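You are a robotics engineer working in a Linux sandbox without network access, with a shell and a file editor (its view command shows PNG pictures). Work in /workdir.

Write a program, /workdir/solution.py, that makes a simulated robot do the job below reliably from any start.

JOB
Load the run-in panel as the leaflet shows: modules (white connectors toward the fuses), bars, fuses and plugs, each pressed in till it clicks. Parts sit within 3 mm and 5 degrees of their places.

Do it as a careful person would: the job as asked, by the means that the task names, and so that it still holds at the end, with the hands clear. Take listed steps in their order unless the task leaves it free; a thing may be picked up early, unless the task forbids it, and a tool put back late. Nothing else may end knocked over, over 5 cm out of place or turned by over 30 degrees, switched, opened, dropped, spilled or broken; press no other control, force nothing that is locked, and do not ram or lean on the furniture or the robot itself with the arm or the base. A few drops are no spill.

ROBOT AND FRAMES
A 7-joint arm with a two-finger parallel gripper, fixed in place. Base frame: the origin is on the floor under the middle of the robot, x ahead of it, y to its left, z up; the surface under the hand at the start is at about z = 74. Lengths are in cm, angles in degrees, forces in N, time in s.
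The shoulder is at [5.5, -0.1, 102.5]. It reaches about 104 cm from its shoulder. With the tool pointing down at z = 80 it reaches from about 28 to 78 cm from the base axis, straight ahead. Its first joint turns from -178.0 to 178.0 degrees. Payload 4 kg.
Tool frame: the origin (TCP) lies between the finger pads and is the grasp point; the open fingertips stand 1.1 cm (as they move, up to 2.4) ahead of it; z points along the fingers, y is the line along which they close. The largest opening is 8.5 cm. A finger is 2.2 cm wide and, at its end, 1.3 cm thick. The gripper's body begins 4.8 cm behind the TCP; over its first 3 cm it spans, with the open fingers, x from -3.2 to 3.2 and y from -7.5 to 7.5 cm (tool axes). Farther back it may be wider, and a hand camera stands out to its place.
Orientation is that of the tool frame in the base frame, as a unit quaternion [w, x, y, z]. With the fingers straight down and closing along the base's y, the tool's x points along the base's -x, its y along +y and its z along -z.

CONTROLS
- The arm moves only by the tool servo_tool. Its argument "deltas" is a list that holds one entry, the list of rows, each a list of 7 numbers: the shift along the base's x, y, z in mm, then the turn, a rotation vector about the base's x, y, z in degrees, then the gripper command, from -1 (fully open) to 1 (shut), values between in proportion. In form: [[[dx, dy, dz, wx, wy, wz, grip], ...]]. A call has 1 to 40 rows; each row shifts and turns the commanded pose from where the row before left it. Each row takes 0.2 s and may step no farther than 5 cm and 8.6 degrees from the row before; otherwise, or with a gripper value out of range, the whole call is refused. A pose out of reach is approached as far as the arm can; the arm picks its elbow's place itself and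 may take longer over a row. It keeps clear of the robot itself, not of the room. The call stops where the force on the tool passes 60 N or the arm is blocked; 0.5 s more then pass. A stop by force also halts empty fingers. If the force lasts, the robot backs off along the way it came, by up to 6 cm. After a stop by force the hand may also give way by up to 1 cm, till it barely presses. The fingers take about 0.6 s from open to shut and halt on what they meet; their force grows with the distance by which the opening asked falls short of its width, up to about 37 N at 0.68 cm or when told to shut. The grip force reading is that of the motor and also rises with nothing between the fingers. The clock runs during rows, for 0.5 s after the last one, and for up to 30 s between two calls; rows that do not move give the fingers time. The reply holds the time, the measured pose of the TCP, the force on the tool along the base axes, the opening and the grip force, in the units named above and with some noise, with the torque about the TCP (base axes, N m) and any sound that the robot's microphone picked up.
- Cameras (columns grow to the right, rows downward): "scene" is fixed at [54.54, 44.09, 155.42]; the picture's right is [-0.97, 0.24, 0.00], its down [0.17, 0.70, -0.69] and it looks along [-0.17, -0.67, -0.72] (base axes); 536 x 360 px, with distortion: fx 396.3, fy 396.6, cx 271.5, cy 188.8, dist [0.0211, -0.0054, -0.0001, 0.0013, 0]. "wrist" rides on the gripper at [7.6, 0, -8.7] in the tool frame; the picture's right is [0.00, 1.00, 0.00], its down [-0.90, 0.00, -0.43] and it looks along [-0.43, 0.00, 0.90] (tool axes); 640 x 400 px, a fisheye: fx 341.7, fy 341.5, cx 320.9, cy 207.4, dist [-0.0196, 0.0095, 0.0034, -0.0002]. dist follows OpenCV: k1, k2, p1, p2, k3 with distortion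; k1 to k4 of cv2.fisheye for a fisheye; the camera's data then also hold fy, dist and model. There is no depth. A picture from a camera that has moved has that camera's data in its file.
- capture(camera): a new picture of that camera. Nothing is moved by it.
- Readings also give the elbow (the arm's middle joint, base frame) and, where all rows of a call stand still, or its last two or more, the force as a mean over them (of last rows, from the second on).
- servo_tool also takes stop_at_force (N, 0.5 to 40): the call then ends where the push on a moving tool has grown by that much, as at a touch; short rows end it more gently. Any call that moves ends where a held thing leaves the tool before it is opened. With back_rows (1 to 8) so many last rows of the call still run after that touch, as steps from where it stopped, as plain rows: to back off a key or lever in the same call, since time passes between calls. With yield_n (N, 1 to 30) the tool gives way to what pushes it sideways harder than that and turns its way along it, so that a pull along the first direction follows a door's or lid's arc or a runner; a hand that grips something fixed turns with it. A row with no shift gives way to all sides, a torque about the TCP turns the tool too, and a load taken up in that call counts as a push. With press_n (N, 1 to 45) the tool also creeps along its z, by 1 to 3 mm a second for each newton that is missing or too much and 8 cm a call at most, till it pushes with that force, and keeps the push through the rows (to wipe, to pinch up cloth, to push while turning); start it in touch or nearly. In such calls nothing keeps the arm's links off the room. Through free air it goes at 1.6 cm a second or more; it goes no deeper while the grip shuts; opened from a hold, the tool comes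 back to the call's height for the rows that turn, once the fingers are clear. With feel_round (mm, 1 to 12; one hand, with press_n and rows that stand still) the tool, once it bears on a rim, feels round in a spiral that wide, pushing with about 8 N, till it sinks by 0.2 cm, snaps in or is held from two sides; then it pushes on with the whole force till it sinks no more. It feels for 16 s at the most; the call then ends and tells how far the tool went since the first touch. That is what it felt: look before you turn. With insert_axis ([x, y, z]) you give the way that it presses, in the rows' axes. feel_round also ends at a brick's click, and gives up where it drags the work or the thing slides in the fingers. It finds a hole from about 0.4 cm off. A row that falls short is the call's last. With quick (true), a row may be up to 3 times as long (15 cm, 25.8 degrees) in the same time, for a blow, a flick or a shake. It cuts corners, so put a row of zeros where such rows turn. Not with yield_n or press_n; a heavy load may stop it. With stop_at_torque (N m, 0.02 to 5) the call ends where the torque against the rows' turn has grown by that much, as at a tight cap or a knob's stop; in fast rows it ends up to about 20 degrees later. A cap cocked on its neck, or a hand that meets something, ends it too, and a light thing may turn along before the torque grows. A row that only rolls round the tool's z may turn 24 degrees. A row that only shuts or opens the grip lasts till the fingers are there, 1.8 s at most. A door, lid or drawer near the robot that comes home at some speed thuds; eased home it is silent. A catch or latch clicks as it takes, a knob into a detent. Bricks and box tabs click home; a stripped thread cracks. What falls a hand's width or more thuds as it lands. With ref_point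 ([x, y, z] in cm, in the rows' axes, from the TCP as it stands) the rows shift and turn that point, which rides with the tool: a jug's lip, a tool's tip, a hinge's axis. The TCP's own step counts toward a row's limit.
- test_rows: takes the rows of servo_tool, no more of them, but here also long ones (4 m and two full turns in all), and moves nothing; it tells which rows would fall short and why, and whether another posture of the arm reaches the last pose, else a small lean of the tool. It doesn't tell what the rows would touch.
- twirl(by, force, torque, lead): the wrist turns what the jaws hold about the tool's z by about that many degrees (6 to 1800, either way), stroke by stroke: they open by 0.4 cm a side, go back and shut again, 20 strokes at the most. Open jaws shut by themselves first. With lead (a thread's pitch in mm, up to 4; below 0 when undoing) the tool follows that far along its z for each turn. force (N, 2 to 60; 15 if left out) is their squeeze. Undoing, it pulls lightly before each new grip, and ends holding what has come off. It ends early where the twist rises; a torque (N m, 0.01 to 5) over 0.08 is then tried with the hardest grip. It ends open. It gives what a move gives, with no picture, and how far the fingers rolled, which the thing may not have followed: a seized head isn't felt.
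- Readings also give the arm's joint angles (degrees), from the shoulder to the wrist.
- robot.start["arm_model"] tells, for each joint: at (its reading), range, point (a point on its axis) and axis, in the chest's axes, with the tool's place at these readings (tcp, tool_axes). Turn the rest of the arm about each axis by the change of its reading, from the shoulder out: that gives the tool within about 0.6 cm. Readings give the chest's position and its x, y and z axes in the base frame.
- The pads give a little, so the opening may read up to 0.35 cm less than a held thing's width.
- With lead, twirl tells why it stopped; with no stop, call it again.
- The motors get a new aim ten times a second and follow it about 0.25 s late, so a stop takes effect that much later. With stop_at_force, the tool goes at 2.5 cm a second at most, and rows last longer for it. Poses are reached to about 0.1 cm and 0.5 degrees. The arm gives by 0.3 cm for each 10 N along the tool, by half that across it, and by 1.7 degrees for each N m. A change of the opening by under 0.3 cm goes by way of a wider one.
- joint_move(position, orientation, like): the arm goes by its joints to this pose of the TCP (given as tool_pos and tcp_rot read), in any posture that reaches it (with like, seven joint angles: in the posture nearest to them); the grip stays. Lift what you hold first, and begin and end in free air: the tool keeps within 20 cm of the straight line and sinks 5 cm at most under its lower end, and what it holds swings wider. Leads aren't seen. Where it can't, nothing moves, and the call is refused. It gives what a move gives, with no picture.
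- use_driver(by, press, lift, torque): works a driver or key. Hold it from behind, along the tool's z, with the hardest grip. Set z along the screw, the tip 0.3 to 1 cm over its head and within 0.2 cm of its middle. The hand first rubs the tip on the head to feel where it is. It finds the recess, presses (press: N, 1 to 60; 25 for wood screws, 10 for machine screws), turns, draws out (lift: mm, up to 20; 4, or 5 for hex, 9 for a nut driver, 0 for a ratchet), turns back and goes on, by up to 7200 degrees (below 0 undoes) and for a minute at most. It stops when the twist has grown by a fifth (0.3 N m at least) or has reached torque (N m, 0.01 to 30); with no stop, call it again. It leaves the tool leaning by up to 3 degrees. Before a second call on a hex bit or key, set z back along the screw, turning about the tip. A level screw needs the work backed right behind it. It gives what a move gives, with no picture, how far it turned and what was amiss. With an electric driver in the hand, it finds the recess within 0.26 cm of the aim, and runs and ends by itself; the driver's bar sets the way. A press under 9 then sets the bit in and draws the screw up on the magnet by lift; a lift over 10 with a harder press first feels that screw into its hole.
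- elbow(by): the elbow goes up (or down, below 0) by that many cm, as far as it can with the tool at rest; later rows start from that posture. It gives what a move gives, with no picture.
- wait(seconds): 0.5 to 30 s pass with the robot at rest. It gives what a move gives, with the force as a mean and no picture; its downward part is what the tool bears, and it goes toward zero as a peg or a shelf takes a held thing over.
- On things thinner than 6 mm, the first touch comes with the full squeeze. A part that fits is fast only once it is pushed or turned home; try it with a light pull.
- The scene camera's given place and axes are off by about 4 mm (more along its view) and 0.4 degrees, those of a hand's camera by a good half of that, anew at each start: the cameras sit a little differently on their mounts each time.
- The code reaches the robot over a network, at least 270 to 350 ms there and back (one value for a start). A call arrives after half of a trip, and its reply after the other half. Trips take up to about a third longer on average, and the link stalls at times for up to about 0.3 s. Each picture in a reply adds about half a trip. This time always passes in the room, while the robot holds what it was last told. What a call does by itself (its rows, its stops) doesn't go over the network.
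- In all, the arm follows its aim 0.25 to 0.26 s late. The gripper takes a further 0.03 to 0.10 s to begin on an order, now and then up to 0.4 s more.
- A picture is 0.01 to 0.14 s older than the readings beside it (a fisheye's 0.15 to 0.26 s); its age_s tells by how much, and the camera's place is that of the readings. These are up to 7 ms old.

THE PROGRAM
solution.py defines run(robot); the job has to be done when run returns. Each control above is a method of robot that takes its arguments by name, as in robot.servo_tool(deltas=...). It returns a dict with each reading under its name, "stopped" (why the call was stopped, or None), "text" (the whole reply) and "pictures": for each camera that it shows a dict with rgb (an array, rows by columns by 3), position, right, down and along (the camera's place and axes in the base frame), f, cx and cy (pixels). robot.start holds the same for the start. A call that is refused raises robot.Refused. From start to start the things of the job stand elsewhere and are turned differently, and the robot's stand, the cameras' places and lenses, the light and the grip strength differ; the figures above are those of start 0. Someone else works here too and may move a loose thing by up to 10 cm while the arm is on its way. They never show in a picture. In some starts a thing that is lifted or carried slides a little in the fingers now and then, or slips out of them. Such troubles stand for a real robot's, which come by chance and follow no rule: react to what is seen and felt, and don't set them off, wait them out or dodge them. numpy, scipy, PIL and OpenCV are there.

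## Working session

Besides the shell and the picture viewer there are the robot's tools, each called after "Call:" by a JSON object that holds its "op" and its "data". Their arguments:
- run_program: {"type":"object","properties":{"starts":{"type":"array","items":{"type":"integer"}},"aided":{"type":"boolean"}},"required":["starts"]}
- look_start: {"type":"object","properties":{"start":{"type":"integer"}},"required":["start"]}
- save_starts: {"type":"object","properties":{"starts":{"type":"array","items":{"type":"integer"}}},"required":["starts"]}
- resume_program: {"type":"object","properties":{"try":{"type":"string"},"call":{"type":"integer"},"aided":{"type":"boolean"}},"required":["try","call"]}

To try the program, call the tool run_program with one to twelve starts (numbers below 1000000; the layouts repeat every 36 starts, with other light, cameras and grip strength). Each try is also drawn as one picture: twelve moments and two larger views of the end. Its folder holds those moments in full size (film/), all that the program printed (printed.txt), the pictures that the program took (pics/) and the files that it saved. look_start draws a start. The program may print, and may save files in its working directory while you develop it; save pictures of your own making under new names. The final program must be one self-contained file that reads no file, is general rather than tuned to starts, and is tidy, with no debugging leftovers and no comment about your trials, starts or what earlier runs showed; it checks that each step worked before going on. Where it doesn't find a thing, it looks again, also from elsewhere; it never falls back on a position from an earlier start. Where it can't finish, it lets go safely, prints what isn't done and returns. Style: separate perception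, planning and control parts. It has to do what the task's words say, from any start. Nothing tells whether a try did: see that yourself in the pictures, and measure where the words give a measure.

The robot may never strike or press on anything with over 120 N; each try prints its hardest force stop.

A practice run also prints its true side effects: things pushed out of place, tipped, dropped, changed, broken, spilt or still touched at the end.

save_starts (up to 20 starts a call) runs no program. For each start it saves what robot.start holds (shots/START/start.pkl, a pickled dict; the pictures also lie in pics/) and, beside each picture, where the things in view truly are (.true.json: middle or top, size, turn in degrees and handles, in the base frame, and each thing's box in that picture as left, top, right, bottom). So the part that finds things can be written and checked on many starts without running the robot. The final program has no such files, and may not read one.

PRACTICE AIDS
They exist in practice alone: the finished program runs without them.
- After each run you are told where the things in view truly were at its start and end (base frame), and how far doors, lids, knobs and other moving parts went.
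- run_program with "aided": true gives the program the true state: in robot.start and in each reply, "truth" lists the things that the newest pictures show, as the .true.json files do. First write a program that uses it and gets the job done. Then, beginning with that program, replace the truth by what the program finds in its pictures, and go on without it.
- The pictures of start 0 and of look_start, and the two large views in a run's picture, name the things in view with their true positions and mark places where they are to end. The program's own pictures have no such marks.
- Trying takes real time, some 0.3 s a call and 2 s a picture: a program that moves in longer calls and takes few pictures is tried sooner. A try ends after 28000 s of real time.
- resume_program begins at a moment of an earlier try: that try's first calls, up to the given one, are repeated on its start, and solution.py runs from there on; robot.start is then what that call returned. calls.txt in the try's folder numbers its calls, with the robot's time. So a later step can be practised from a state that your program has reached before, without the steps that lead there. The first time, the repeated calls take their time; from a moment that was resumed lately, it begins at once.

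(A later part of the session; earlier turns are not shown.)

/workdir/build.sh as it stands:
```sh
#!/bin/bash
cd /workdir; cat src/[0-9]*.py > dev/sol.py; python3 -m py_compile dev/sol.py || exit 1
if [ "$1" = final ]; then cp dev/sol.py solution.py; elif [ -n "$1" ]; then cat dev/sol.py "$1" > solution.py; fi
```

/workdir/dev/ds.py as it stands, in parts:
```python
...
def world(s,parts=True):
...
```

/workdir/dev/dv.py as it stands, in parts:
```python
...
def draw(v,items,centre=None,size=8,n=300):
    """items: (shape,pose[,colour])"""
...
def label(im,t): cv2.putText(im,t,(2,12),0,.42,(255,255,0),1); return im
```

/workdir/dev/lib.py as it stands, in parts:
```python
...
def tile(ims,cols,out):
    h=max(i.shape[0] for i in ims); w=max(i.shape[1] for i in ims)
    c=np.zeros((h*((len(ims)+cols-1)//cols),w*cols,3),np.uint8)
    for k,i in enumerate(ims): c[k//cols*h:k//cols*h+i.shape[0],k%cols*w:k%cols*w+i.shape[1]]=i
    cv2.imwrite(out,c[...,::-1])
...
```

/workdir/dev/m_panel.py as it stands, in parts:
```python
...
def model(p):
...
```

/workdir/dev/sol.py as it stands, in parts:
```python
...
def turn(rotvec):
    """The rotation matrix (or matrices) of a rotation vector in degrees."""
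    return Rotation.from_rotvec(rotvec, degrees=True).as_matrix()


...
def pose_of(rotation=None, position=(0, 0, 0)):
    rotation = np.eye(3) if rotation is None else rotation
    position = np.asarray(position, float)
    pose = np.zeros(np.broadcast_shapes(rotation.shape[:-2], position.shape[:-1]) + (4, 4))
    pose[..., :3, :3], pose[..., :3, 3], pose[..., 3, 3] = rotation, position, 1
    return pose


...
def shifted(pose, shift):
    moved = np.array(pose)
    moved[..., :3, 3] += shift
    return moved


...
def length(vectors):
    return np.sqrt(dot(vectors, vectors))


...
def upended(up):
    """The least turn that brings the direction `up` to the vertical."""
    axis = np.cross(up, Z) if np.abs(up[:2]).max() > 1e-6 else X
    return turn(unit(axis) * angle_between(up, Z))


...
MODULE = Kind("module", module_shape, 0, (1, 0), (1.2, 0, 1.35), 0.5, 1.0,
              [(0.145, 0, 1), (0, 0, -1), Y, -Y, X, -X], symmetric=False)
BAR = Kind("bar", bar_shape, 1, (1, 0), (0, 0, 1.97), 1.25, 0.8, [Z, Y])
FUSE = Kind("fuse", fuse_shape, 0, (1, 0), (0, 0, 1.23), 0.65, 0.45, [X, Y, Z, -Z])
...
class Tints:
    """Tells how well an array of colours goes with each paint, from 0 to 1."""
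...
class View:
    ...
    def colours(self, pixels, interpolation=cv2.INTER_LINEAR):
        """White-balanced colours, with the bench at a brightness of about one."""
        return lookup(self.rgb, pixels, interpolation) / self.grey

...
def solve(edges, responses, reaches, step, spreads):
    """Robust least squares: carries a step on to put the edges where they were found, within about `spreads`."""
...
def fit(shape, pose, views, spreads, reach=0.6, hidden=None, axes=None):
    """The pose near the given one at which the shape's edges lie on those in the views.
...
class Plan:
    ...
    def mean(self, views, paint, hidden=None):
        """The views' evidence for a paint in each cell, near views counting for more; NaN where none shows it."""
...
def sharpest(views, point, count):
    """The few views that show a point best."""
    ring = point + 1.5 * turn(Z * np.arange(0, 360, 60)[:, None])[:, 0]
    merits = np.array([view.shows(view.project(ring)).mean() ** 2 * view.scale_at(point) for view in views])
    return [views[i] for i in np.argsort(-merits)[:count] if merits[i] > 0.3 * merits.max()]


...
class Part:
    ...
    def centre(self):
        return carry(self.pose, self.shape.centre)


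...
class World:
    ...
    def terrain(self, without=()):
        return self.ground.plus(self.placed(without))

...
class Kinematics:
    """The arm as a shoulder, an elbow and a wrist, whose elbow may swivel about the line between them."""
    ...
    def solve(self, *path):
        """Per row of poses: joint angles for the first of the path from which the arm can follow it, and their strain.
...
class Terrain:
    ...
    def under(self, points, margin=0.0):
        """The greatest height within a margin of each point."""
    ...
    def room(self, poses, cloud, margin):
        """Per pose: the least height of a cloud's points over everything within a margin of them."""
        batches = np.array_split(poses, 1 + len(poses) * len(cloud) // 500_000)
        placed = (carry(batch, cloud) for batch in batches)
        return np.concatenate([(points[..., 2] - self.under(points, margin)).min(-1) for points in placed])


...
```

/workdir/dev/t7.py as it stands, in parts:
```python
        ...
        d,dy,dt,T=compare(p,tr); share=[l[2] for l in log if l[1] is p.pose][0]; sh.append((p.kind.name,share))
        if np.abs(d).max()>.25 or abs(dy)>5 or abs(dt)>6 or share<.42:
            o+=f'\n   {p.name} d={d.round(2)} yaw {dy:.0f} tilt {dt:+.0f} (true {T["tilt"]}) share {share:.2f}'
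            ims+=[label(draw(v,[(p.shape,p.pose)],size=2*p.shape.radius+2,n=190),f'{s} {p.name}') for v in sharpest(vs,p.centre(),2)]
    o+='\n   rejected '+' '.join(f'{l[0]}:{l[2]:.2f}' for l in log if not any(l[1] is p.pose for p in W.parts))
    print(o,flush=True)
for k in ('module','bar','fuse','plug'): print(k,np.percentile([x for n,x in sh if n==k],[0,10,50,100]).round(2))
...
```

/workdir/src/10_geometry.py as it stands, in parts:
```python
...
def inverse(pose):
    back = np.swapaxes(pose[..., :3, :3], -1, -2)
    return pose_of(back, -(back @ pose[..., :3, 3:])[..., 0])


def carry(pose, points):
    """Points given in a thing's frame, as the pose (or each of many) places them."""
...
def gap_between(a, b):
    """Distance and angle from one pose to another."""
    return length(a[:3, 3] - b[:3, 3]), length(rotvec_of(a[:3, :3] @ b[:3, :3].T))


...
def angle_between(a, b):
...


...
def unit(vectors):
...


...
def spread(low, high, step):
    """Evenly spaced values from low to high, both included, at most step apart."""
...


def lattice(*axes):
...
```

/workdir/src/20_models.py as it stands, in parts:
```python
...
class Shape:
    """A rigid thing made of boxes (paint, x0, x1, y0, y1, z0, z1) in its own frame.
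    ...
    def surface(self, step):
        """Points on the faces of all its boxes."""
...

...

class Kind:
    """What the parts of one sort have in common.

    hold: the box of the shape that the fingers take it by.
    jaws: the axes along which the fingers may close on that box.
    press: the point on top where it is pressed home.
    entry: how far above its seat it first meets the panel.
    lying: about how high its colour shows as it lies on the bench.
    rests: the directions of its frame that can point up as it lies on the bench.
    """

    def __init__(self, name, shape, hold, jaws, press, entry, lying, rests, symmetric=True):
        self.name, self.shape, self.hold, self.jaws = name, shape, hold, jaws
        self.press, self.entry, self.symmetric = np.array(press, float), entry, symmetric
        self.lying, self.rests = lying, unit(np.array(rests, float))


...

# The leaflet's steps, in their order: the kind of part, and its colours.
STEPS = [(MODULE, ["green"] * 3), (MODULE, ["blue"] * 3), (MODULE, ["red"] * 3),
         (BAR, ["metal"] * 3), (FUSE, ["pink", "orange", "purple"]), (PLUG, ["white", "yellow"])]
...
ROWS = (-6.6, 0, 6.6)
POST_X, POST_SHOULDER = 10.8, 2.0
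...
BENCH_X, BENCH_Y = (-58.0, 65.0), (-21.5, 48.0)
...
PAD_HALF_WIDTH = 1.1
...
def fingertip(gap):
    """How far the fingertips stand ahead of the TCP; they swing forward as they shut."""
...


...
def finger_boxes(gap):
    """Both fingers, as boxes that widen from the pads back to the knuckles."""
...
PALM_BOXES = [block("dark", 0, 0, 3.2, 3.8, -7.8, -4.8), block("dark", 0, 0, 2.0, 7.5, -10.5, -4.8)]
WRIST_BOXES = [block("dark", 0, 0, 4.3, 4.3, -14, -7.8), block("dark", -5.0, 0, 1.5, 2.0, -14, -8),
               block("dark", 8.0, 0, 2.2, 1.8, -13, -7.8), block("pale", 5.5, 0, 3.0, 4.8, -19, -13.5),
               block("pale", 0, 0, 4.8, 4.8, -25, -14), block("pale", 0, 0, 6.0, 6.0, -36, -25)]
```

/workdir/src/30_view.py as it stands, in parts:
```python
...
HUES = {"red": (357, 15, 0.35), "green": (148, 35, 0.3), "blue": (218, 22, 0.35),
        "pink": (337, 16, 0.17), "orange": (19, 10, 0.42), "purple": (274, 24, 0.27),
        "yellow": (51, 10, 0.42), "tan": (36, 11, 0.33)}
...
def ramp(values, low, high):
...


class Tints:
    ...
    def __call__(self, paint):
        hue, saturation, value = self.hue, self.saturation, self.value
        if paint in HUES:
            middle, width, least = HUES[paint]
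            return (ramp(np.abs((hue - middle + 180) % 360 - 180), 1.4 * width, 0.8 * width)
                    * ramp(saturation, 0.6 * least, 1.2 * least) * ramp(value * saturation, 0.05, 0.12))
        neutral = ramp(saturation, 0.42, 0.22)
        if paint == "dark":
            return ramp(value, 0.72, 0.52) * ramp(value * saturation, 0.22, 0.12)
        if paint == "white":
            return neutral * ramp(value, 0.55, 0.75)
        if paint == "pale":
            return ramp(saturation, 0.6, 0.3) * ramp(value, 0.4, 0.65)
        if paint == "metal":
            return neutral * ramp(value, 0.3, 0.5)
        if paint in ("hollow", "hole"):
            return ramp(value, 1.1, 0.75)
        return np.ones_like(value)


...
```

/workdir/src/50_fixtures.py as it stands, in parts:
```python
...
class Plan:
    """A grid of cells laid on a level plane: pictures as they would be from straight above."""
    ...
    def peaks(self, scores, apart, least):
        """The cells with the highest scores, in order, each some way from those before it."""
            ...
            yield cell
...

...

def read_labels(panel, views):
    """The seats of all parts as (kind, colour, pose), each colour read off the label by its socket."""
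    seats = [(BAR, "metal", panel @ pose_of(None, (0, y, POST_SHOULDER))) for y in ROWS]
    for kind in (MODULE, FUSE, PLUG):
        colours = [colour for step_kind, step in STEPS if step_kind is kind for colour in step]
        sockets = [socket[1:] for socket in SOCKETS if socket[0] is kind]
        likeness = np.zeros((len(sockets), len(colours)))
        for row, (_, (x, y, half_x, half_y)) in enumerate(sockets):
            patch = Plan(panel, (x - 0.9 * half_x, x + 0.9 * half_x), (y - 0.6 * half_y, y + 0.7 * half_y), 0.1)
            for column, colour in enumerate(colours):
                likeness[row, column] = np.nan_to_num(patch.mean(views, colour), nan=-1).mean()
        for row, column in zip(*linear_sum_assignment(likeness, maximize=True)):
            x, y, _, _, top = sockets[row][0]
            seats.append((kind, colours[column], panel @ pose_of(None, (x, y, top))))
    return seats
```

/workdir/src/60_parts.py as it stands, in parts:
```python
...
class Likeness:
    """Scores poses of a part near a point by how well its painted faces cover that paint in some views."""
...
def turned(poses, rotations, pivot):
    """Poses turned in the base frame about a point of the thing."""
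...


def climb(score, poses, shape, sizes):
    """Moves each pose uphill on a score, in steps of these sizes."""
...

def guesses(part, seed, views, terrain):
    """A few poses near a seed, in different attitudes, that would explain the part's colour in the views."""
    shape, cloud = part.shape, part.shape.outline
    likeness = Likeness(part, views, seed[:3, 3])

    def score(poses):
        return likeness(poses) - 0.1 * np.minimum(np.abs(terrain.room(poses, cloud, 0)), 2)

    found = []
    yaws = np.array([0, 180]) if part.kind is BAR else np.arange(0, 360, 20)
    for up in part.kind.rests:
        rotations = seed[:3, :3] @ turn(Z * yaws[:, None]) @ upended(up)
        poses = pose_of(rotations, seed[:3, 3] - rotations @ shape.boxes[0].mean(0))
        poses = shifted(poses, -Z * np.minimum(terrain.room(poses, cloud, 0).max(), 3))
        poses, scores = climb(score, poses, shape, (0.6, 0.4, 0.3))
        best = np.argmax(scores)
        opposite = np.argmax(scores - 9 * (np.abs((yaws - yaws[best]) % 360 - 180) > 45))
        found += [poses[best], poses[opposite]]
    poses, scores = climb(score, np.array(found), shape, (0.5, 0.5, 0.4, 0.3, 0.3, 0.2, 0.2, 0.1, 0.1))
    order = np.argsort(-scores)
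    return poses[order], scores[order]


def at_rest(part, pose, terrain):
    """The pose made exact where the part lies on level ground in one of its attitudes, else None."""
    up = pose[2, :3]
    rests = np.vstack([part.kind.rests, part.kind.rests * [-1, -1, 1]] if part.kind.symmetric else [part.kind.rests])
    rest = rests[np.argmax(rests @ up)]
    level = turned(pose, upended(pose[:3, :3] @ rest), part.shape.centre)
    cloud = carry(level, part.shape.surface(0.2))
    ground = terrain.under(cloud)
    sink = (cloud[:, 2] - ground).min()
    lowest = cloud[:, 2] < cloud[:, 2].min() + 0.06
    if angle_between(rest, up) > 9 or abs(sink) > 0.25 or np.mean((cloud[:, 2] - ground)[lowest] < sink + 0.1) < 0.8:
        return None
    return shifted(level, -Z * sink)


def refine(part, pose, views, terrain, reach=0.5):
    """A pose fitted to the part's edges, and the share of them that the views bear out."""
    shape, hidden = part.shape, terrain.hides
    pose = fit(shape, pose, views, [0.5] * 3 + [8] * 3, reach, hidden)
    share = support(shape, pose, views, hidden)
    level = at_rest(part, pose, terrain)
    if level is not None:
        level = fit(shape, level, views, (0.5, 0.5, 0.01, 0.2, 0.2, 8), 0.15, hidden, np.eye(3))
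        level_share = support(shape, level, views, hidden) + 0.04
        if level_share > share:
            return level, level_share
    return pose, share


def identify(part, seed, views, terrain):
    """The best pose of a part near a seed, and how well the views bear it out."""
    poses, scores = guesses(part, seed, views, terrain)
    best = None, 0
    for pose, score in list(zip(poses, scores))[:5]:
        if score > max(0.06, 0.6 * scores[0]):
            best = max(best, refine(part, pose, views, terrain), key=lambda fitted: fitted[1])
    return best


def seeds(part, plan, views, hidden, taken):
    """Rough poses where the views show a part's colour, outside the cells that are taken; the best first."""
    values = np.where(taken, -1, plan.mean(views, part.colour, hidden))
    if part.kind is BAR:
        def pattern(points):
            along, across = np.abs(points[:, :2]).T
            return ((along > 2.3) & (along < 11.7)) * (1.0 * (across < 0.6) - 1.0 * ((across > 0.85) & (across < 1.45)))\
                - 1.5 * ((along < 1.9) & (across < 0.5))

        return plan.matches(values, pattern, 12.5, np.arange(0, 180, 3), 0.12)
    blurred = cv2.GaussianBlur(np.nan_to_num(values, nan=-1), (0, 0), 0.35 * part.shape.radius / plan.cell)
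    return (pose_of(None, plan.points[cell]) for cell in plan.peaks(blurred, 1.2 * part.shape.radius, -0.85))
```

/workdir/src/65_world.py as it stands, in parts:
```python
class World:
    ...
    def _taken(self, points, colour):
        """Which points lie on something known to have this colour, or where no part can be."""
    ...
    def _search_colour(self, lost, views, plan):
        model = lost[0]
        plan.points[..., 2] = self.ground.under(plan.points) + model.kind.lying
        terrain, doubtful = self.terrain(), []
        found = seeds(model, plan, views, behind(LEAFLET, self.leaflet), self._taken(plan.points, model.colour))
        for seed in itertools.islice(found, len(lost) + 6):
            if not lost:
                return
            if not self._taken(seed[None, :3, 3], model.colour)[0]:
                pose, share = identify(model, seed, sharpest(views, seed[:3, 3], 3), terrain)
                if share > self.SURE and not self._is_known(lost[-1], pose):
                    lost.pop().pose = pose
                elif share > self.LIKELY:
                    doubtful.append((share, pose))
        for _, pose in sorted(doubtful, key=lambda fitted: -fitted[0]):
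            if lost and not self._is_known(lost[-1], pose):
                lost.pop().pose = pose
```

View /workdir/v/l.png

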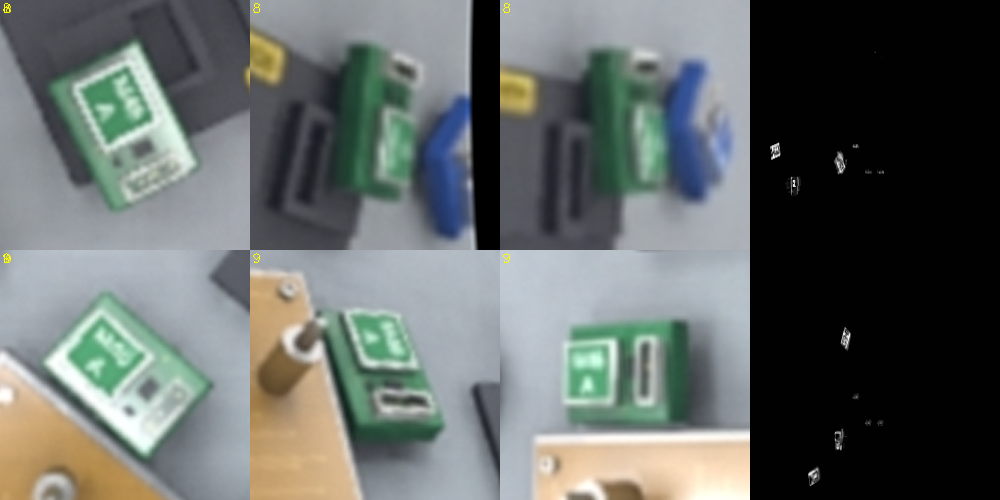

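```bash
cd /workdir; python3 - <<'E'
import re
p='src/30_view.py'; s=open(p).read()
s=s.replace("""            middle, width, least = HUES[paint]
            return""","""            middle, width, least = HUES[paint]
            # Glare makes a colour brighter and paler.
            least = least * (1 - 0.55 * ramp(value, 0.9, 1.3))
            return""")
open(p,'w').write(s)
p='src/60_parts.py'; s=open(p).read()
a=s.index('def guesses'); b=s.index('def at_rest')
s=s[:a]+'''def guesses(part, seed, score, terrain):
    """A few poses near a seed, in different attitudes, that have a high score; the best first."""
    shape, found = part.shape, []
    yaws = np.array([0, 180]) if part.kind is BAR else np.arange(0, 360, 20)
    for up in part.kind.rests:
        rotations = seed[:3, :3] @ turn(Z * yaws[:, None]) @ upended(up)
        poses = pose_of(rotations, seed[:3, 3] - rotations @ shape.boxes[0].mean(0))
        poses = shifted(poses, -Z * np.minimum(terrain.room(poses, shape.outline, 0).max(), 3))
        poses, scores = climb(score, poses, shape, (0.6, 0.4, 0.3))
        for _ in range(4 if part.kind is MODULE and not found else 2):
            best = np.argmax(scores)
            found.append(poses[best])
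            scores[np.abs((yaws - yaws[best] + 180) % 360 - 180) < 50] = -9
    poses, scores = climb(score, np.array(found), shape, (0.5, 0.5, 0.5, 0.4, 0.4, 0.3, 0.3, 0.2, 0.2, 0.1))
    return poses[np.argsort(-scores)], -np.sort(-scores)


'''+s[b:]
a=s.index('def identify'); b=s.index('def seeds')
s=s[:a]+'''def identify(part, seed, views, terrain):
    """The best pose of a part near a seed, and how well the views bear it out."""
    likeness = Likeness(part, views, seed[:3, 3])

    def score(poses):
        usual = np.abs(poses[:, 2, :3] @ part.kind.rests[0]) if part.kind is FUSE else poses[:, 2, 2]
        return (likeness(poses) + 0.08 * np.clip(usual, 0, 0.8)
                - 0.1 * np.minimum(np.abs(terrain.room(poses, part.shape.outline, 0)), 2))

    poses, scores = guesses(part, seed, score, terrain)
    fits = [refine(part, pose, views, terrain) for pose in poses[scores > max(0.12, 0.7 * scores[0])][:5]]
    return max(fits, key=lambda fitted: fitted[1] + 0.3 * score(fitted[0][None])[0], default=(None, 0))


'''+s[b:]
s=s.replace('''    pose = fit(shape, pose, views, [0.5] * 3 + [8] * 3, reach, hidden)''','''    pose = fit(shape, pose, views, [0.5] * 3 + [8] * 3, reach, hidden)''')
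open(p,'w').write(s)
p='dev/t7.py'; s=open(p).read()
s=s.replace("        if np.abs(d).max()>.25 or abs(dy)>5 or abs(dt)>6 or share<.42:","        if p.colour=='white' and length(d)>3 and share>.42: continue\n        if np.abs(d).max()>.25 or (abs(dy)>5 and p.kind is not FUSE) or abs(dt)>6 or share<.42:")
s=s.replace("for l in log if not any(l[1] is p.pose for p in W.parts))","for l in log if l[2]>.33 and not any(l[1] is p.pose for p in W.parts))").replace("'\\n   rejected '","' | rej '")
open(p,'w').write(s)
E
./build.sh; export OMP_NUM_THREADS=1; (python3 dev/t7.py v/a.png 0 1 2 3 4 5 6 7 8 9 10 11 12 > /tmp/a.txt 2>&1 & python3 dev/t7.py v/b.png 13 14 15 16 17 18 19 20 21 22 23 24 25 > /tmp/b.txt 2>&1; wait); cat /tmp/a.txt /tmp/b.txt
```

```text
0 18s  | rej 
1 29s 
   green module d=[-0.    0.06  0.2 ] yaw -0 tilt -1 (true 8) share 0.39
   green module d=[-0.    0.16  0.  ] yaw -2 tilt +0 (true 8) share 0.40
   bar d=[-0.04  0.02 -0.27] yaw 0 tilt +4 (true 0) share 0.65
   pink fuse d=[ 0.06  0.05 -0.31] yaw -2 tilt -18 (true 90) share 0.48 | rej blue:0.54 blue:0.53 blue:0.56 blue:0.56 blue:0.54
2 19s  | rej 
3 23s  | rej green:0.33 green:0.37 green:0.65
4 22s 
   bar d=[-0.33 -0.12 -0.02] yaw 0 tilt -12 (true 90) share 0.64 | rej green:0.53 green:0.52 green:0.36 blue:0.44
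5 20s 
   bar d=[ 0.08  0.05 -0.14] yaw 0 tilt +10 (true 0) share 0.66 | rej green:0.58 green:0.41 green:0.34
6 23s 
   green module d=[-0.91 -0.32  0.53] yaw -93 tilt +12 (true 24) share 0.39 | rej green:0.39 red:0.41 red:0.63
7 22s 
   green module d=[ 0.02 -0.11  0.13] yaw -1 tilt +172 (true 8) share 0.44
   orange fuse d=[-0.44 -0.45 -0.23] yaw -37 tilt -39 (true 110) share 0.55
   white plug d=[ 0.59 -0.33 -0.02] yaw -12 tilt +0 (true 90) share 0.47 | rej green:0.38
8 21s 
   green module d=[-0.05  0.04  0.09] yaw 2 tilt +6 (true 6) share 0.41 | rej green:0.34
9 26s 
   green module d=[0.12 0.02 0.14] yaw 0 tilt +4 (true 8) share 0.39
   bar d=[ 0.12  0.1  -0.21] yaw -1 tilt +12 (true 0) share 0.70 | rej green:0.37 green:0.34 blue:0.40 blue:0.60 blue:0.63 blue:0.46 red:0.57 red:0.40 red:0.42 red:0.39
10 21s 
   orange fuse d=[ 0.01  0.04 -0.03] yaw 3 tilt +10 (true 90) share 0.63 | rej green:0.54 green:0.38
11 28s  | rej green:0.43 blue:0.52 blue:0.61 blue:0.57 blue:0.61 red:0.59 red:0.37 red:0.43
12 19s 
   purple fuse d=[ 0.07 -0.12  0.16] yaw 2 tilt +36 (true 90) share 0.58 | rej 
module [0.39 0.47 0.59 0.75]
bar [0.62 0.64 0.71 0.81]
fuse [0.48 0.6  0.69 0.81]
plug [0.47 0.65 0.71 0.8 ]
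13 19s 
   bar d=[-0.09 -0.51  0.01] yaw -0 tilt +0 (true 2) share 0.53 | rej metal:0.52 metal:0.52
14 23s  | rej yellow:0.48 white:0.34
15 21s  | rej green:0.56 green:0.60
16 25s 
   blue module d=[0.12 0.12 0.1 ] yaw -0 tilt +130 (true 23) share 0.44
   bar d=[0.18 0.23 0.39] yaw 1 tilt -1 (true 5) share 0.50
   bar d=[ 0.23  0.27 -0.19] yaw 1 tilt +1 (true 0) share 0.52 | rej metal:0.52 metal:0.52 blue:0.66 blue:0.34 blue:0.70 blue:0.65
17 26s 
   green module d=[ 0.1  -0.03  0.01] yaw 0 tilt +0 (true 8) share 0.41
   green module d=[-0.03  0.09 -0.27] yaw 0 tilt +5 (true 8) share 0.42
   orange fuse d=[ 0.01  0.03 -0.04] yaw 5 tilt -14 (true 90) share 0.67 | rej blue:0.54 blue:0.49 blue:0.44 blue:0.44 red:0.37 red:0.51
18 22s 
   bar d=[0.04 0.   0.15] yaw 0 tilt +6 (true 0) share 0.64 | rej blue:0.52 blue:0.50
19 24s  | rej green:0.42 green:0.33 blue:0.53 blue:0.65 blue:0.52 blue:0.46
20 21s 
   bar d=[-0.07 -0.05 -0.06] yaw 0 tilt +8 (true 0) share 0.77 | rej 
21 24s 
   orange fuse d=[0.01 0.03 0.02] yaw -0 tilt +23 (true 90) share 0.59 | rej green:0.51 green:0.48 green:0.35 red:0.34
22 24s 
   bar d=[-0.01 -0.05 -0.28] yaw 0 tilt -2 (true 12) share 0.63 | rej green:0.36 red:0.37 red:0.60 red:0.41 red:0.34 white:0.34
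23 24s 
   white plug d=[-0.45 -0.23 -0.14] yaw 0 tilt +18 (true 0) share 0.47 | rej green:0.50 green:0.60 blue:0.34 blue:0.66 white:0.37 white:0.34
24 22s 
   green module d=[0.03 0.01 0.  ] yaw -0 tilt +6 (true 19) share 0.50
   blue module d=[0.08 0.09 0.07] yaw -0 tilt +7 (true 8) share 0.50
   bar d=[-0.16 -0.1   0.02] yaw 84 tilt -0 (true 90) share 0.58
   pink fuse d=[0.02 0.11 0.28] yaw 4 tilt -4 (true 90) share 0.55 | rej green:0.46 green:0.55 green:0.55 blue:0.43 pink:0.53
25 24s  | rej green:0.49 green:0.37 green:0.50 red:0.34 red:0.54 red:0.34 white:0.35
module [0.41 0.51 0.61 0.72]
bar [0.5  0.58 0.7  0.77]
fuse [0.55 0.59 0.71 0.78]
plug [0.47 0.49 0.72 0.78]
```

```bash
cd /workdir
python3 - <<'E'
p='src/20_models.py'; s=open(p).read()
a=s.index('class Kind:'); b=s.index("# The leaflet's steps")
s=s[:a]+'''@dataclass(eq=False)
class Kind:
    """What the parts of one sort have in common."""

    name: str
    shape: callable     # gives the Shape for a colour
    holds: list         # per way to hold it: the axis of the jaws, the box between them, and a penalty
    press: tuple        # the point on top where it is pressed home
    entry: float        # how far above its seat it first meets the panel
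    lying: float        # about how high its colour shows as it lies on the bench
    rests: np.ndarray   # the directions of its frame that can point up as it lies, the usual one first
    stable: int         # how many of these, from the first on, it may be put down in
    symmetric: bool = True

    def twins(self, pose):
        """The poses in which it looks the same."""
        return [pose, pose @ pose_of(turn(Z * 180))][:1 + self.symmetric]


MODULE_BODY = (-2.3, 2.3, -1.6, 1.6, 0, 0.87)
BAR_HANDLE = (-2.0, 2.0, -0.59, 0.59, 0.8, 1.97)
FUSE_BODY = (-0.25, 0.25, -0.94, 0.94, 0, 1.23)
PLUG_BODY = (-0.77, 0.77, -1.57, 1.57, 0.03, 2.37)

MODULE = Kind("module", module_shape, [(1, MODULE_BODY, 0), (0, MODULE_BODY, 0.4)], (1.2, 0, 1.35), 0.5, 1.0,
              unit(np.array([(0.145, 0, 1), Y, -Y, X, -X, -Z])), 5, symmetric=False)
BAR = Kind("bar", bar_shape, [(1, BAR_HANDLE, 0), (0, BAR_HANDLE, 1.0)], (0, 0, 1.97), 1.25, 0.8, np.array([Z, Y]), 2)
FUSE = Kind("fuse", fuse_shape, [(1, FUSE_BODY, 0), (0, FUSE_BODY, 0), (2, FUSE_BODY[:4] + (-0.64, 1.23), 1.0)],
            (0, 0, 1.23), 0.65, 0.45, np.array([X, Y, Z, -Z]), 1)
PLUG = Kind("plug", plug_shape, [(0, PLUG_BODY, 0), (1, PLUG_BODY, 0.2)], (0, 0, 2.37), 0.6, 2.2,
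            np.array([Z, X, Y, -Z]), 2)

'''+s[b:]
open(p,'w').write(s)
p='src/10_geometry.py'; s=open(p).read()
s=s.replace("import re\n","import re\nfrom dataclasses import dataclass\n")
open(p,'w').write(s)
E
cat > src/75_grasps.py <<'E'
# =============================================================================
# Planning: how to take a part and where to bring it
# =============================================================================

HOVER = 5.0
# How much wider than the part the fingers open on each side, with room to spare and without.
ROOMY, SNUG = 0.65, 0.28
STEEPEST = 68


class Grasps:
    """The ways to hold a kind of part by one pair of its faces, as poses of the tool in the part's frame."""

    def __init__(self, shape, axis, box, penalty):
        low, high = np.reshape(box, (3, 2)).T
        self.width, middle, size = (high - low)[axis], (low + high) / 2, np.delete(high - low, axis)
        face = np.insert(lattice(*((np.arange(12) - 5.5) / 12 * side for side in size)), axis, 0, 1)
        jaw, step = np.eye(3)[axis], np.clip(size.min() / 6, 0.1, 0.2)
        poses, costs, groups = [], [], []
        for group, angle in enumerate(np.arange(0, 360, 7.5)):
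            along = turn(jaw * angle) @ np.roll(jaw, 1)
            axes = np.array([np.cross(jaw, along), jaw, along])
            side, _, depth = axes @ face.T
            half = side.max() + 0.8
            tips = lattice(spread(-half, half, max(step, half / 10)), [0],
                           spread(depth.min() + 0.1, min(depth.max() + 1.0, depth.min() + 3.2), step))
            touching = (np.abs(side - tips[:, :1]) < PAD_HALF_WIDTH) & (depth < tips[:, 2:])
            area = touching.mean(1) * size.prod()
            keep = area > min(0.45, 0.15 * size.prod())
            contact = touching[keep] @ face / touching[keep].sum(1)[:, None]
            poses.append(pose_of(axes.T, middle + (tips[keep] - Z * fingertip(self.width)) @ axes))
            costs.append(penalty + 3 * (1 - np.sqrt(area[keep] / min(size.prod(), 2.2 * size.min())).clip(0, 1))
                         + 0.4 * length(contact) + 0.15 * np.abs(tips[keep, 0]))
            groups.append(np.full(keep.sum(), group))
        pads = self.pads(0.2) * [1, 1.01, 1]
        clear = np.concatenate([shape.depth(carry(batch, pads)).max(1) < 0 for batch in poses])
        self.poses, self.costs, self.groups = (np.concatenate(each)[clear] for each in (poses, costs, groups))

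    def pads(self, spare):
        """The rims of both pads, over the way that they go from so much wider than the part until they hold it."""
        tip = fingertip(self.width)
        across = spread(self.width / 2 + 0.02, self.width / 2 + spare + 1.3, 0.6)
        across = np.r_[across, -across]
        return np.vstack([lattice(spread(-PAD_HALF_WIDTH, PAD_HALF_WIDTH, 0.3), across, [tip]),
                          lattice((-PAD_HALF_WIDTH, PAD_HALF_WIDTH), across, tip - np.array([0.4, 0.9, 1.5, 2.4]))])


@dataclass
class Move:
    """A part's way from where it lies to a seat, or to a spot on the bench where it can be taken anew."""

    cost: float
    part: Part
    grasp: np.ndarray
    width: float
    spare: float
    goal: np.ndarray
    seat: object = None


def way_out(tool):
    """The most upright direction along which the fingers pass the faces that they are to hold."""
    return unit(Z - tool[..., :3, 1] * tool[..., 2:3, 1])


class Planner:
    """Chooses grasps that leave room for the hand, and that the arm can reach, at both ends of a move."""

    GOOD = 4.5

    def __init__(self, world, kinematics):
        self.world, self.kinematics = world, kinematics
        self.grasps = {}
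        self.palm, self.wrist = Shape(PALM_BOXES, 9).surface(1.2), Shape(WRIST_BOXES, 9).surface(2.4)
        self.failed = []

    def _grasps(self, part):
        if part.kind not in self.grasps:
            self.grasps = {part.kind: [Grasps(part.shape, *hold) for hold in part.kind.holds]}
        return self.grasps[part.kind]

    @staticmethod
    def _pad_costs(grasps, chosen, pose, terrain, clearance):
        """What the chosen grasps cost with the part at a pose, by the tool's lean and the room for the pads."""
        tools = pose @ grasps.poses[chosen]
        lean = angle_between(tools[:, :3, 2], -Z)
        costs, spares = np.full(len(tools), np.inf), np.full(len(tools), SNUG)
        left = np.nonzero((lean < STEEPEST) & (np.abs(tools[:, 2, 1]) < 0.72))[0]
        for spare, margin, cost in ((SNUG, 0.1, 0.7), (SNUG, 0.3, 0.35), (ROOMY, 0.3, 0)):
            if len(left):
                left = left[terrain.room(tools[left], grasps.pads(spare), margin) > clearance]
                costs[left], spares[left] = cost + 0.5 * (lean[left] / 45) ** 2, spare
        return costs, spares

    def hand_costs(self, tools, gap, terrain):
        """What it costs to have the hand at these poses and above them; infinite where it can't be."""
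        costs = 1.5 * self.kinematics.solve(shifted(tools, HOVER * way_out(tools)), tools)[1]
        links = Shape(finger_boxes(gap)[2:], 9).surface(0.7)
        for cloud, margin, least in ((links, 0.3, 0.1), (self.palm, 0.8, 0.4), (self.wrist, 1.6, 0.6)):
            left = np.nonzero(np.isfinite(costs))[0]
            if len(left):
                room = terrain.room(tools[left], cloud, margin)
                costs[left] += np.where(room > least, 0.5 * ramp(room, least + 1, least), np.inf)
        for tool in self.failed:
            near = (length(tools[:, :3, 3] - tool[:3, 3]) < 2) & (np.einsum("nij,ij->n", tools[:, :3, :3], tool[:3, :3]) > 2.9)
            costs += 1.5 * near
        return costs

    def _best_move(self, part, start, goals, terrain):
        """The cheapest move of a part from a pose to any of the goals, given as (pose, seat); or None."""
        best = None
        for grasps in self._grasps(part):
            # A thin part is taken with the pads right down on the ground.
            costs, spares = self._pad_costs(grasps, slice(None), start, terrain, 0.02 if part.kind is FUSE else 0.12)
            takes = np.nonzero(np.isfinite(costs))[0]
            for goal, seat in goals if len(takes) else []:
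                total = (grasps.costs + costs)[takes] + self._pad_costs(grasps, takes, goal, terrain, 0.14)[0]
                order = np.argsort(total)[:np.isfinite(total).sum()]
                order = order[np.unique(grasps.groups[takes[order]], return_index=True)[1]]
                if not len(order):
                    continue
                chosen, total = np.tile(takes[order], 2), np.tile(total[order], 2)
                poses = grasps.poses[chosen] @ pose_of(turn(Z * np.repeat([[0], [180]], len(order), 0)))
                for pose in (start, goal):
                    total += self.hand_costs(pose @ poses, grasps.width + 2 * SNUG, terrain)
                i = total.argmin()
                if total[i] < (best.cost if best else np.inf):
                    best = Move(total[i], part, poses[i], grasps.width, spares[chosen[i]], goal, seat)
        return best

    def _free_spots(self, terrain):
        """Places on the bench with room around them, the handiest first and each well away from the others."""
        bench = self.world.bench
        plan = Plan(bench, (BENCH_X[0] + 8, BENCH_X[1] - 8), (BENCH_Y[0] + 5, 26), 1.0)
        free = sum(terrain.under(plan.points, margin) < bench[2, 3] + 0.05 for margin in (3.5, 4.5, 5.5, 7, 9))
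        reach = length((plan.points - self.kinematics.shoulder)[..., :2])
        scores = np.where(free > 0, 10 + free - ((reach - 48) / 9) ** 2, 0)
        return [plan.points[cell] for cell in itertools.islice(plan.peaks(scores, 7, 0.1), 4)]

    def _spots(self, part, up, spot, terrain):
        """Poses in which the part would lie on a spot with a direction of its frame up."""
        rotations = turn(Z * np.arange(0, 360, 30)[:, None]) @ upended(up)
        poses = pose_of(rotations, spot - rotations @ part.shape.centre)
        poses = shifted(poses, Z * (spot[2] - carry(poses[0], part.shape.outline)[:, 2].min()))
        poses = poses[terrain.room(poses, part.shape.outline, 1.2) > -0.05]
        on_bench = carry(inverse(self.world.bench) @ poses, part.shape.outline)[..., 1].min(1) > BENCH_Y[0] + 2
        return [twin for pose in poses[on_bench] for twin in part.kind.twins(pose)]

    def aside(self, part, seats):
        """A move to a free spot from which the part gets to a seat, or else lies nearer to upright; or None."""
        terrain, kind = self.world.terrain([part]), part.kind
        lies = np.argmax(np.abs(kind.rests @ part.pose[2, :3]) if kind.symmetric else kind.rests @ part.pose[2, :3])
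        for rest, spot in itertools.product(range(kind.stable), self._free_spots(terrain)):
            poses = self._spots(part, kind.rests[rest], spot, terrain)
            for _ in range(3):
                move = self._best_move(part, part.pose, [(pose, None) for pose in poses], terrain)
                if move is None:
                    break
                onward = self._best_move(part, move.goal, seats, terrain) if seats else move
                if onward and onward.cost < self.GOOD + 1 or (0 < rest < lies and angle_between(kind.rests[lies], Z) > 120):
                    return move
                poses = [pose for pose in poses if gap_between(pose, move.goal)[1] > 50]
        return None

    def next_move(self, parts, seats):
        """The move that best serves to get one of the parts to one of the seats; or None."""
        goals = [(twin, seat) for seat in seats for twin in seat.kind.twins(seat.pose)]
        moves = [self._best_move(part, part.pose, goals, self.world.terrain([part])) for part in parts]
        direct = min(filter(None, moves), key=lambda move: move.cost, default=None)
        if direct and direct.cost < self.GOOD:
            return direct
        return next(filter(None, (self.aside(part, goals) for part in parts)), direct)
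E
python3 - <<'E'
p='/workdir/src/50_fixtures.py'; s=open(p).read()
s=s.replace('''def read_labels(panel, views):
    """The seats of all parts as (kind, colour, pose), each colour read off the label by its socket."""
    seats = [(BAR, "metal", panel @ pose_of(None, (0, y, POST_SHOULDER))) for y in ROWS]''','''@dataclass(eq=False)
class Seat:
    """Where a part of some kind and colour is to end."""

    kind: Kind
    colour: str
    pose: np.ndarray


def read_labels(panel, views):
    """The seats of all parts, each colour read off the label by its socket."""
    seats = [Seat(BAR, "metal", panel @ pose_of(None, (0, y, POST_SHOULDER))) for y in ROWS]''')
s=s.replace("seats.append((kind, colours[column], panel @ pose_of(None, (x, y, top))))","seats.append(Seat(kind, colours[column], panel @ pose_of(None, (x, y, top))))")
open(p,'w').write(s)
p='/workdir/src/60_parts.py'; s=open(p).read()
s=s.replace('''    pose = fit(shape, pose, views, [0.5] * 3 + [8] * 3, reach, hidden)
''','''    spreads = [0.5] * 3 + [8] * 3
    if part.kind is BAR:
        # Its narrow faces tell little of its roll, but it can only lie flat on one of them.
        roll = np.degrees(np.arctan2(pose[2, 1], pose[2, 2]))
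        pose, spreads[3] = turned(pose, turn(pose[:3, 0] * (90 * round(roll / 90) - roll)), shape.centre), 0.5
    pose = fit(shape, pose, views, spreads, reach, hidden)
''')
open(p,'w').write(s)
p='/workdir/src/65_world.py'; s=open(p).read()
s=s.replace('''            if not self._taken(seed[None, :3, 3], model.colour)[0]:
''','''            tried = any(share > 0.45 and length(carry(pose, model.shape.centre) - seed[:3, 3]) < 2.5 for share, pose in doubtful)
            if not tried and not self._taken(seed[None, :3, 3], model.colour)[0]:
''')
open(p,'w').write(s)
E
cat > dev/t11.py <<'E'
from ds import *
for s in map(int,sys.argv[1:]):
    st,W,vs,tr=world(s); seats=read_labels(W.panel,vs); P=Planner(W,Kinematics(st)); t=time.time(); o=f'{s}:'
    for kind,cols in STEPS:
        for col in cols:
            for k in range(4):
                parts=[p for p in W.parts if p.kind is kind and p.colour==col and p.seat is None]
                free=[x for x in seats if x.kind is kind and x.colour==col and not any(p.seat is x for p in W.parts)]
                m=P.next_move(parts,free)
                if m is None: o+=f' {col[:2]}:NONE'; parts[0].seat=free[0]; parts[0].pose=free[0].pose; break
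                l=[angle_between((q@m.grasp)[:3,2],-Z) for q in (m.part.pose,m.goal)]
                if m.cost>2 or not m.seat or kind is FUSE: o+=f' {col[:2]}{"" if m.seat else "*"}:{m.cost:.1f}/w{m.width:.1f}/{l[0]:.0f},{l[1]:.0f}'
                m.part.pose=m.goal; m.part.seat=m.seat
                if m.seat: break
    print(o,f'{time.time()-t:.0f}s',flush=True)
E
./build.sh; export OMP_NUM_THREADS=1; (python3 dev/t11.py 0 1 2 3 > /tmp/a.txt 2>&1 & python3 dev/t11.py 4 5 6 7 > /tmp/b.txt 2>&1; wait); cat /tmp/a.txt /tmp/b.txt
```

```text
0: bl*:4.4/w4.6/31,60 bl*:0.5/w4.6/0,0 bl*:0.5/w4.6/0,0 bl*:0.5/w4.6/0,0 pi*:0.6/w1.9/0,0 pi:3.0/w1.9/52,38 or*:0.6/w1.9/0,0 or:3.0/w1.9/52,38 pu*:0.6/w1.9/0,0 pu:3.0/w1.9/52,38 28s
1: gr*:2.6/w4.6/11,11 re*:3.1/w4.6/35,11 re*:1.4/w4.6/8,8 pi:NONE or:3.1/w1.9/45,45 pu*:0.8/w1.9/0,0 pu:2.8/w1.9/52,37 20s
2: bl:NONE me:2.6/w4.0/38,38 pi:3.1/w1.9/53,38 or:3.5/w1.9/53,38 pu:3.7/w1.9/53,38 25s
3: pi*:0.6/w1.9/0,0 pi:4.0/w1.9/45,45 or:3.3/w1.9/53,37 pu:3.2/w1.9/45,45 15s
4: gr:NONE re:3.1/w3.2/7,7 me:2.7/w4.0/48,30 pi*:1.8/w1.9/10,23 pi:2.8/w1.9/52,37 or:3.4/w1.9/53,37 pu*:0.6/w1.9/0,0 pu:2.8/w1.9/52,37 28s
5: gr:NONE pi*:2.6/w1.9/30,30 pi:4.0/w1.9/45,45 or*:3.6/w1.9/0,0 or:3.1/w1.9/52,38 pu*:0.6/w1.9/0,0 pu:3.1/w1.9/52,38 20s
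6: gr:2.1/w3.2/16,22 re:NONE pi*:0.6/w1.9/0,0 pi:2.7/w1.9/52,37 or:3.2/w1.9/45,45 pu*:1.1/w1.9/0,0 pu:2.7/w1.9/52,37 27s
7: gr*:2.2/w4.6/38,53 gr:4.0/w4.6/45,45 gr*:2.2/w3.2/52,52 bl*:1.8/w4.6/27,8 re:NONE pi:2.7/w1.9/53,37 or:NONE pu*:0.6/w1.9/0,0 pu:3.5/w1.9/52,37 wh:NONE 33s
```

```bash
cd /workdir; cat > dev/t12.py <<'E'
from ds import *
import sol
def why(P,part,pose,terrain):
    o=''
    for g in P._grasps(part):
        c,sp=P._pad_costs(g,slice(None),pose,terrain,0.02 if part.kind is FUSE else .12); k=np.nonzero(np.isfinite(c))[0]
        o+=f'\n     w{g.width:.1f} n={len(g.poses)} pads ok {len(k)}'
        if not len(k): continue
        order=k[np.argsort((c+g.costs)[k])]; order=order[np.unique(g.groups[order],return_index=True)[1]]
        for sgn in (0,180):
            T=pose@g.poses[order]@pose_of(turn(Z*sgn)); ik=np.isfinite(P.kinematics.solve(shifted(T,HOVER*way_out(T)),T)[1]); h=P.hand_costs(T,g.width+.56,terrain)
            o+='\n       '+' '.join(f"{angle_between(t[:3,2],-Z):.0f}:"+('IK' if not i else 'x' if not np.isfinite(x) else f'{x+y:.1f}') for t,i,x,y in zip(T,ik,h,(c+g.costs)[order]))
    return o
if __name__=='__main__':
  ims=[]
  for a in sys.argv[1:]:
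    s,name=a.split(':'); s=int(s)
    st,W,vs,tr=world(s); seats=read_labels(W.panel,vs); P=Planner(W,Kinematics(st))
    for p in W.parts:
        if p.colour==name: break
        p.pose=None
    for p in W.parts:
        if p.colour==name:
            T=W.terrain([p]); goals=[(t,x) for x in seats if x.colour==name for t in x.kind.twins(x.pose)]
            m=P._best_move(p,p.pose,goals,T)
            if m is None or m.cost>P.GOOD:
                print(a,'at',carry(inverse(W.panel),p.centre()).round(1),'r',length((p.centre()-P.kinematics.shoulder)[:2]).round(0),'up',p.pose[2,:3].round(2),why(P,p,p.pose,T))
                ims+=[label(draw(v,[(p.shape,p.pose)],size=14,n=300),f'{s} {p.name}') for v in sharpest(vs,p.centre(),1)]
  tile(ims,6,'v/a.png')
E
export OMP_NUM_THREADS=1; python3 dev/t12.py 0:blue 0:orange 1:pink 2:blue 4:green 5:green 6:red 7:red 7:orange 7:white
```

```text
0:orange at [13.7 21.8 -1.2] r 69.0 up [ 1.  0. -0.] 
     w1.9 n=18544 pads ok 474
       68:x 60:x 53:x 45:x 38:x 30:x 23:1.3 15:0.9 8:0.7 0:0.5 7:IK 15:IK 22:IK 30:IK 37:IK 45:IK 52:IK 60:IK 67:IK
       68:x 60:x 53:x 45:2.0 38:1.9 30:1.6 23:1.3 15:0.9 8:0.6 0:0.4 7:IK 15:IK 22:IK 30:IK 37:IK 45:IK 52:IK 60:IK 67:IK
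     w0.5 n=9644 pads ok 0
     w1.9 n=20632 pads ok 386
       68:IK 60:x 53:x 45:3.7 38:3.1 30:2.9 23:2.6 15:2.2 8:1.7 0:1.3 7:1.7 15:2.2 22:3.0 30:IK 37:IK 45:IK 52:IK 60:IK 67:IK
       68:IK 60:x 53:3.5 45:3.4 38:3.1 30:2.9 23:2.6 15:2.2 8:1.7 0:1.3 7:1.7 15:2.2 22:3.0 30:IK 37:IK 45:IK 52:IK 60:IK 67:IK
1:pink at [44.3 29.9 -1.4] r 82.0 up [0.95 0.   0.32] 
     w1.9 n=18544 pads ok 145
       64:IK 57:IK 49:IK 42:IK 34:IK 27:IK 19:IK 12:IK 4:IK 3:IK 11:IK 18:IK 26:IK 33:x 41:x 48:x 56:x 63:x
       64:IK 57:IK 49:IK 42:IK 34:IK 27:IK 19:IK 12:IK 4:IK 3:IK 11:IK 18:IK 26:IK 33:x 41:x 48:x 56:x 63:x
     w0.5 n=9644 pads ok 0
     w1.9 n=20632 pads ok 0
2:blue at [-43.6  22.4  -0.6] r 85.0 up [0.14 0.   0.99] 
     w3.2 n=13380 pads ok 1196
       61:IK 53:IK 46:IK 38:IK 31:IK 23:IK 16:IK 8:IK 1:IK 7:IK 14:IK 22:IK 29:IK 37:IK 44:IK 52:IK 59:IK 67:IK
       61:IK 53:IK 46:IK 38:IK 31:IK 23:IK 16:IK 8:IK 1:IK 7:IK 14:IK 22:IK 29:IK 37:IK 44:IK 52:IK 59:IK 67:IK
     w4.6 n=14228 pads ok 80
       68:x 24:IK 17:IK 11:IK 8:IK 11:IK 17:IK 24:IK 68:IK
       68:x 24:IK 17:IK 11:IK 8:IK 11:IK 17:IK 24:IK 68:IK
7:orange at [22.1  1.7 -0.8] r 54.0 up [ 0.88 -0.35  0.33] 
     w1.9 n=18544 pads ok 0
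     w0.5 n=9644 pads ok 0
     w1.9 n=20632 pads ok 0
7:white at [34.3  4.5 -0.6] r 61.0 up [ 1. -0. -0.] 
     w1.5 n=12138 pads ok 0
     w3.1 n=11132 pads ok 0
```

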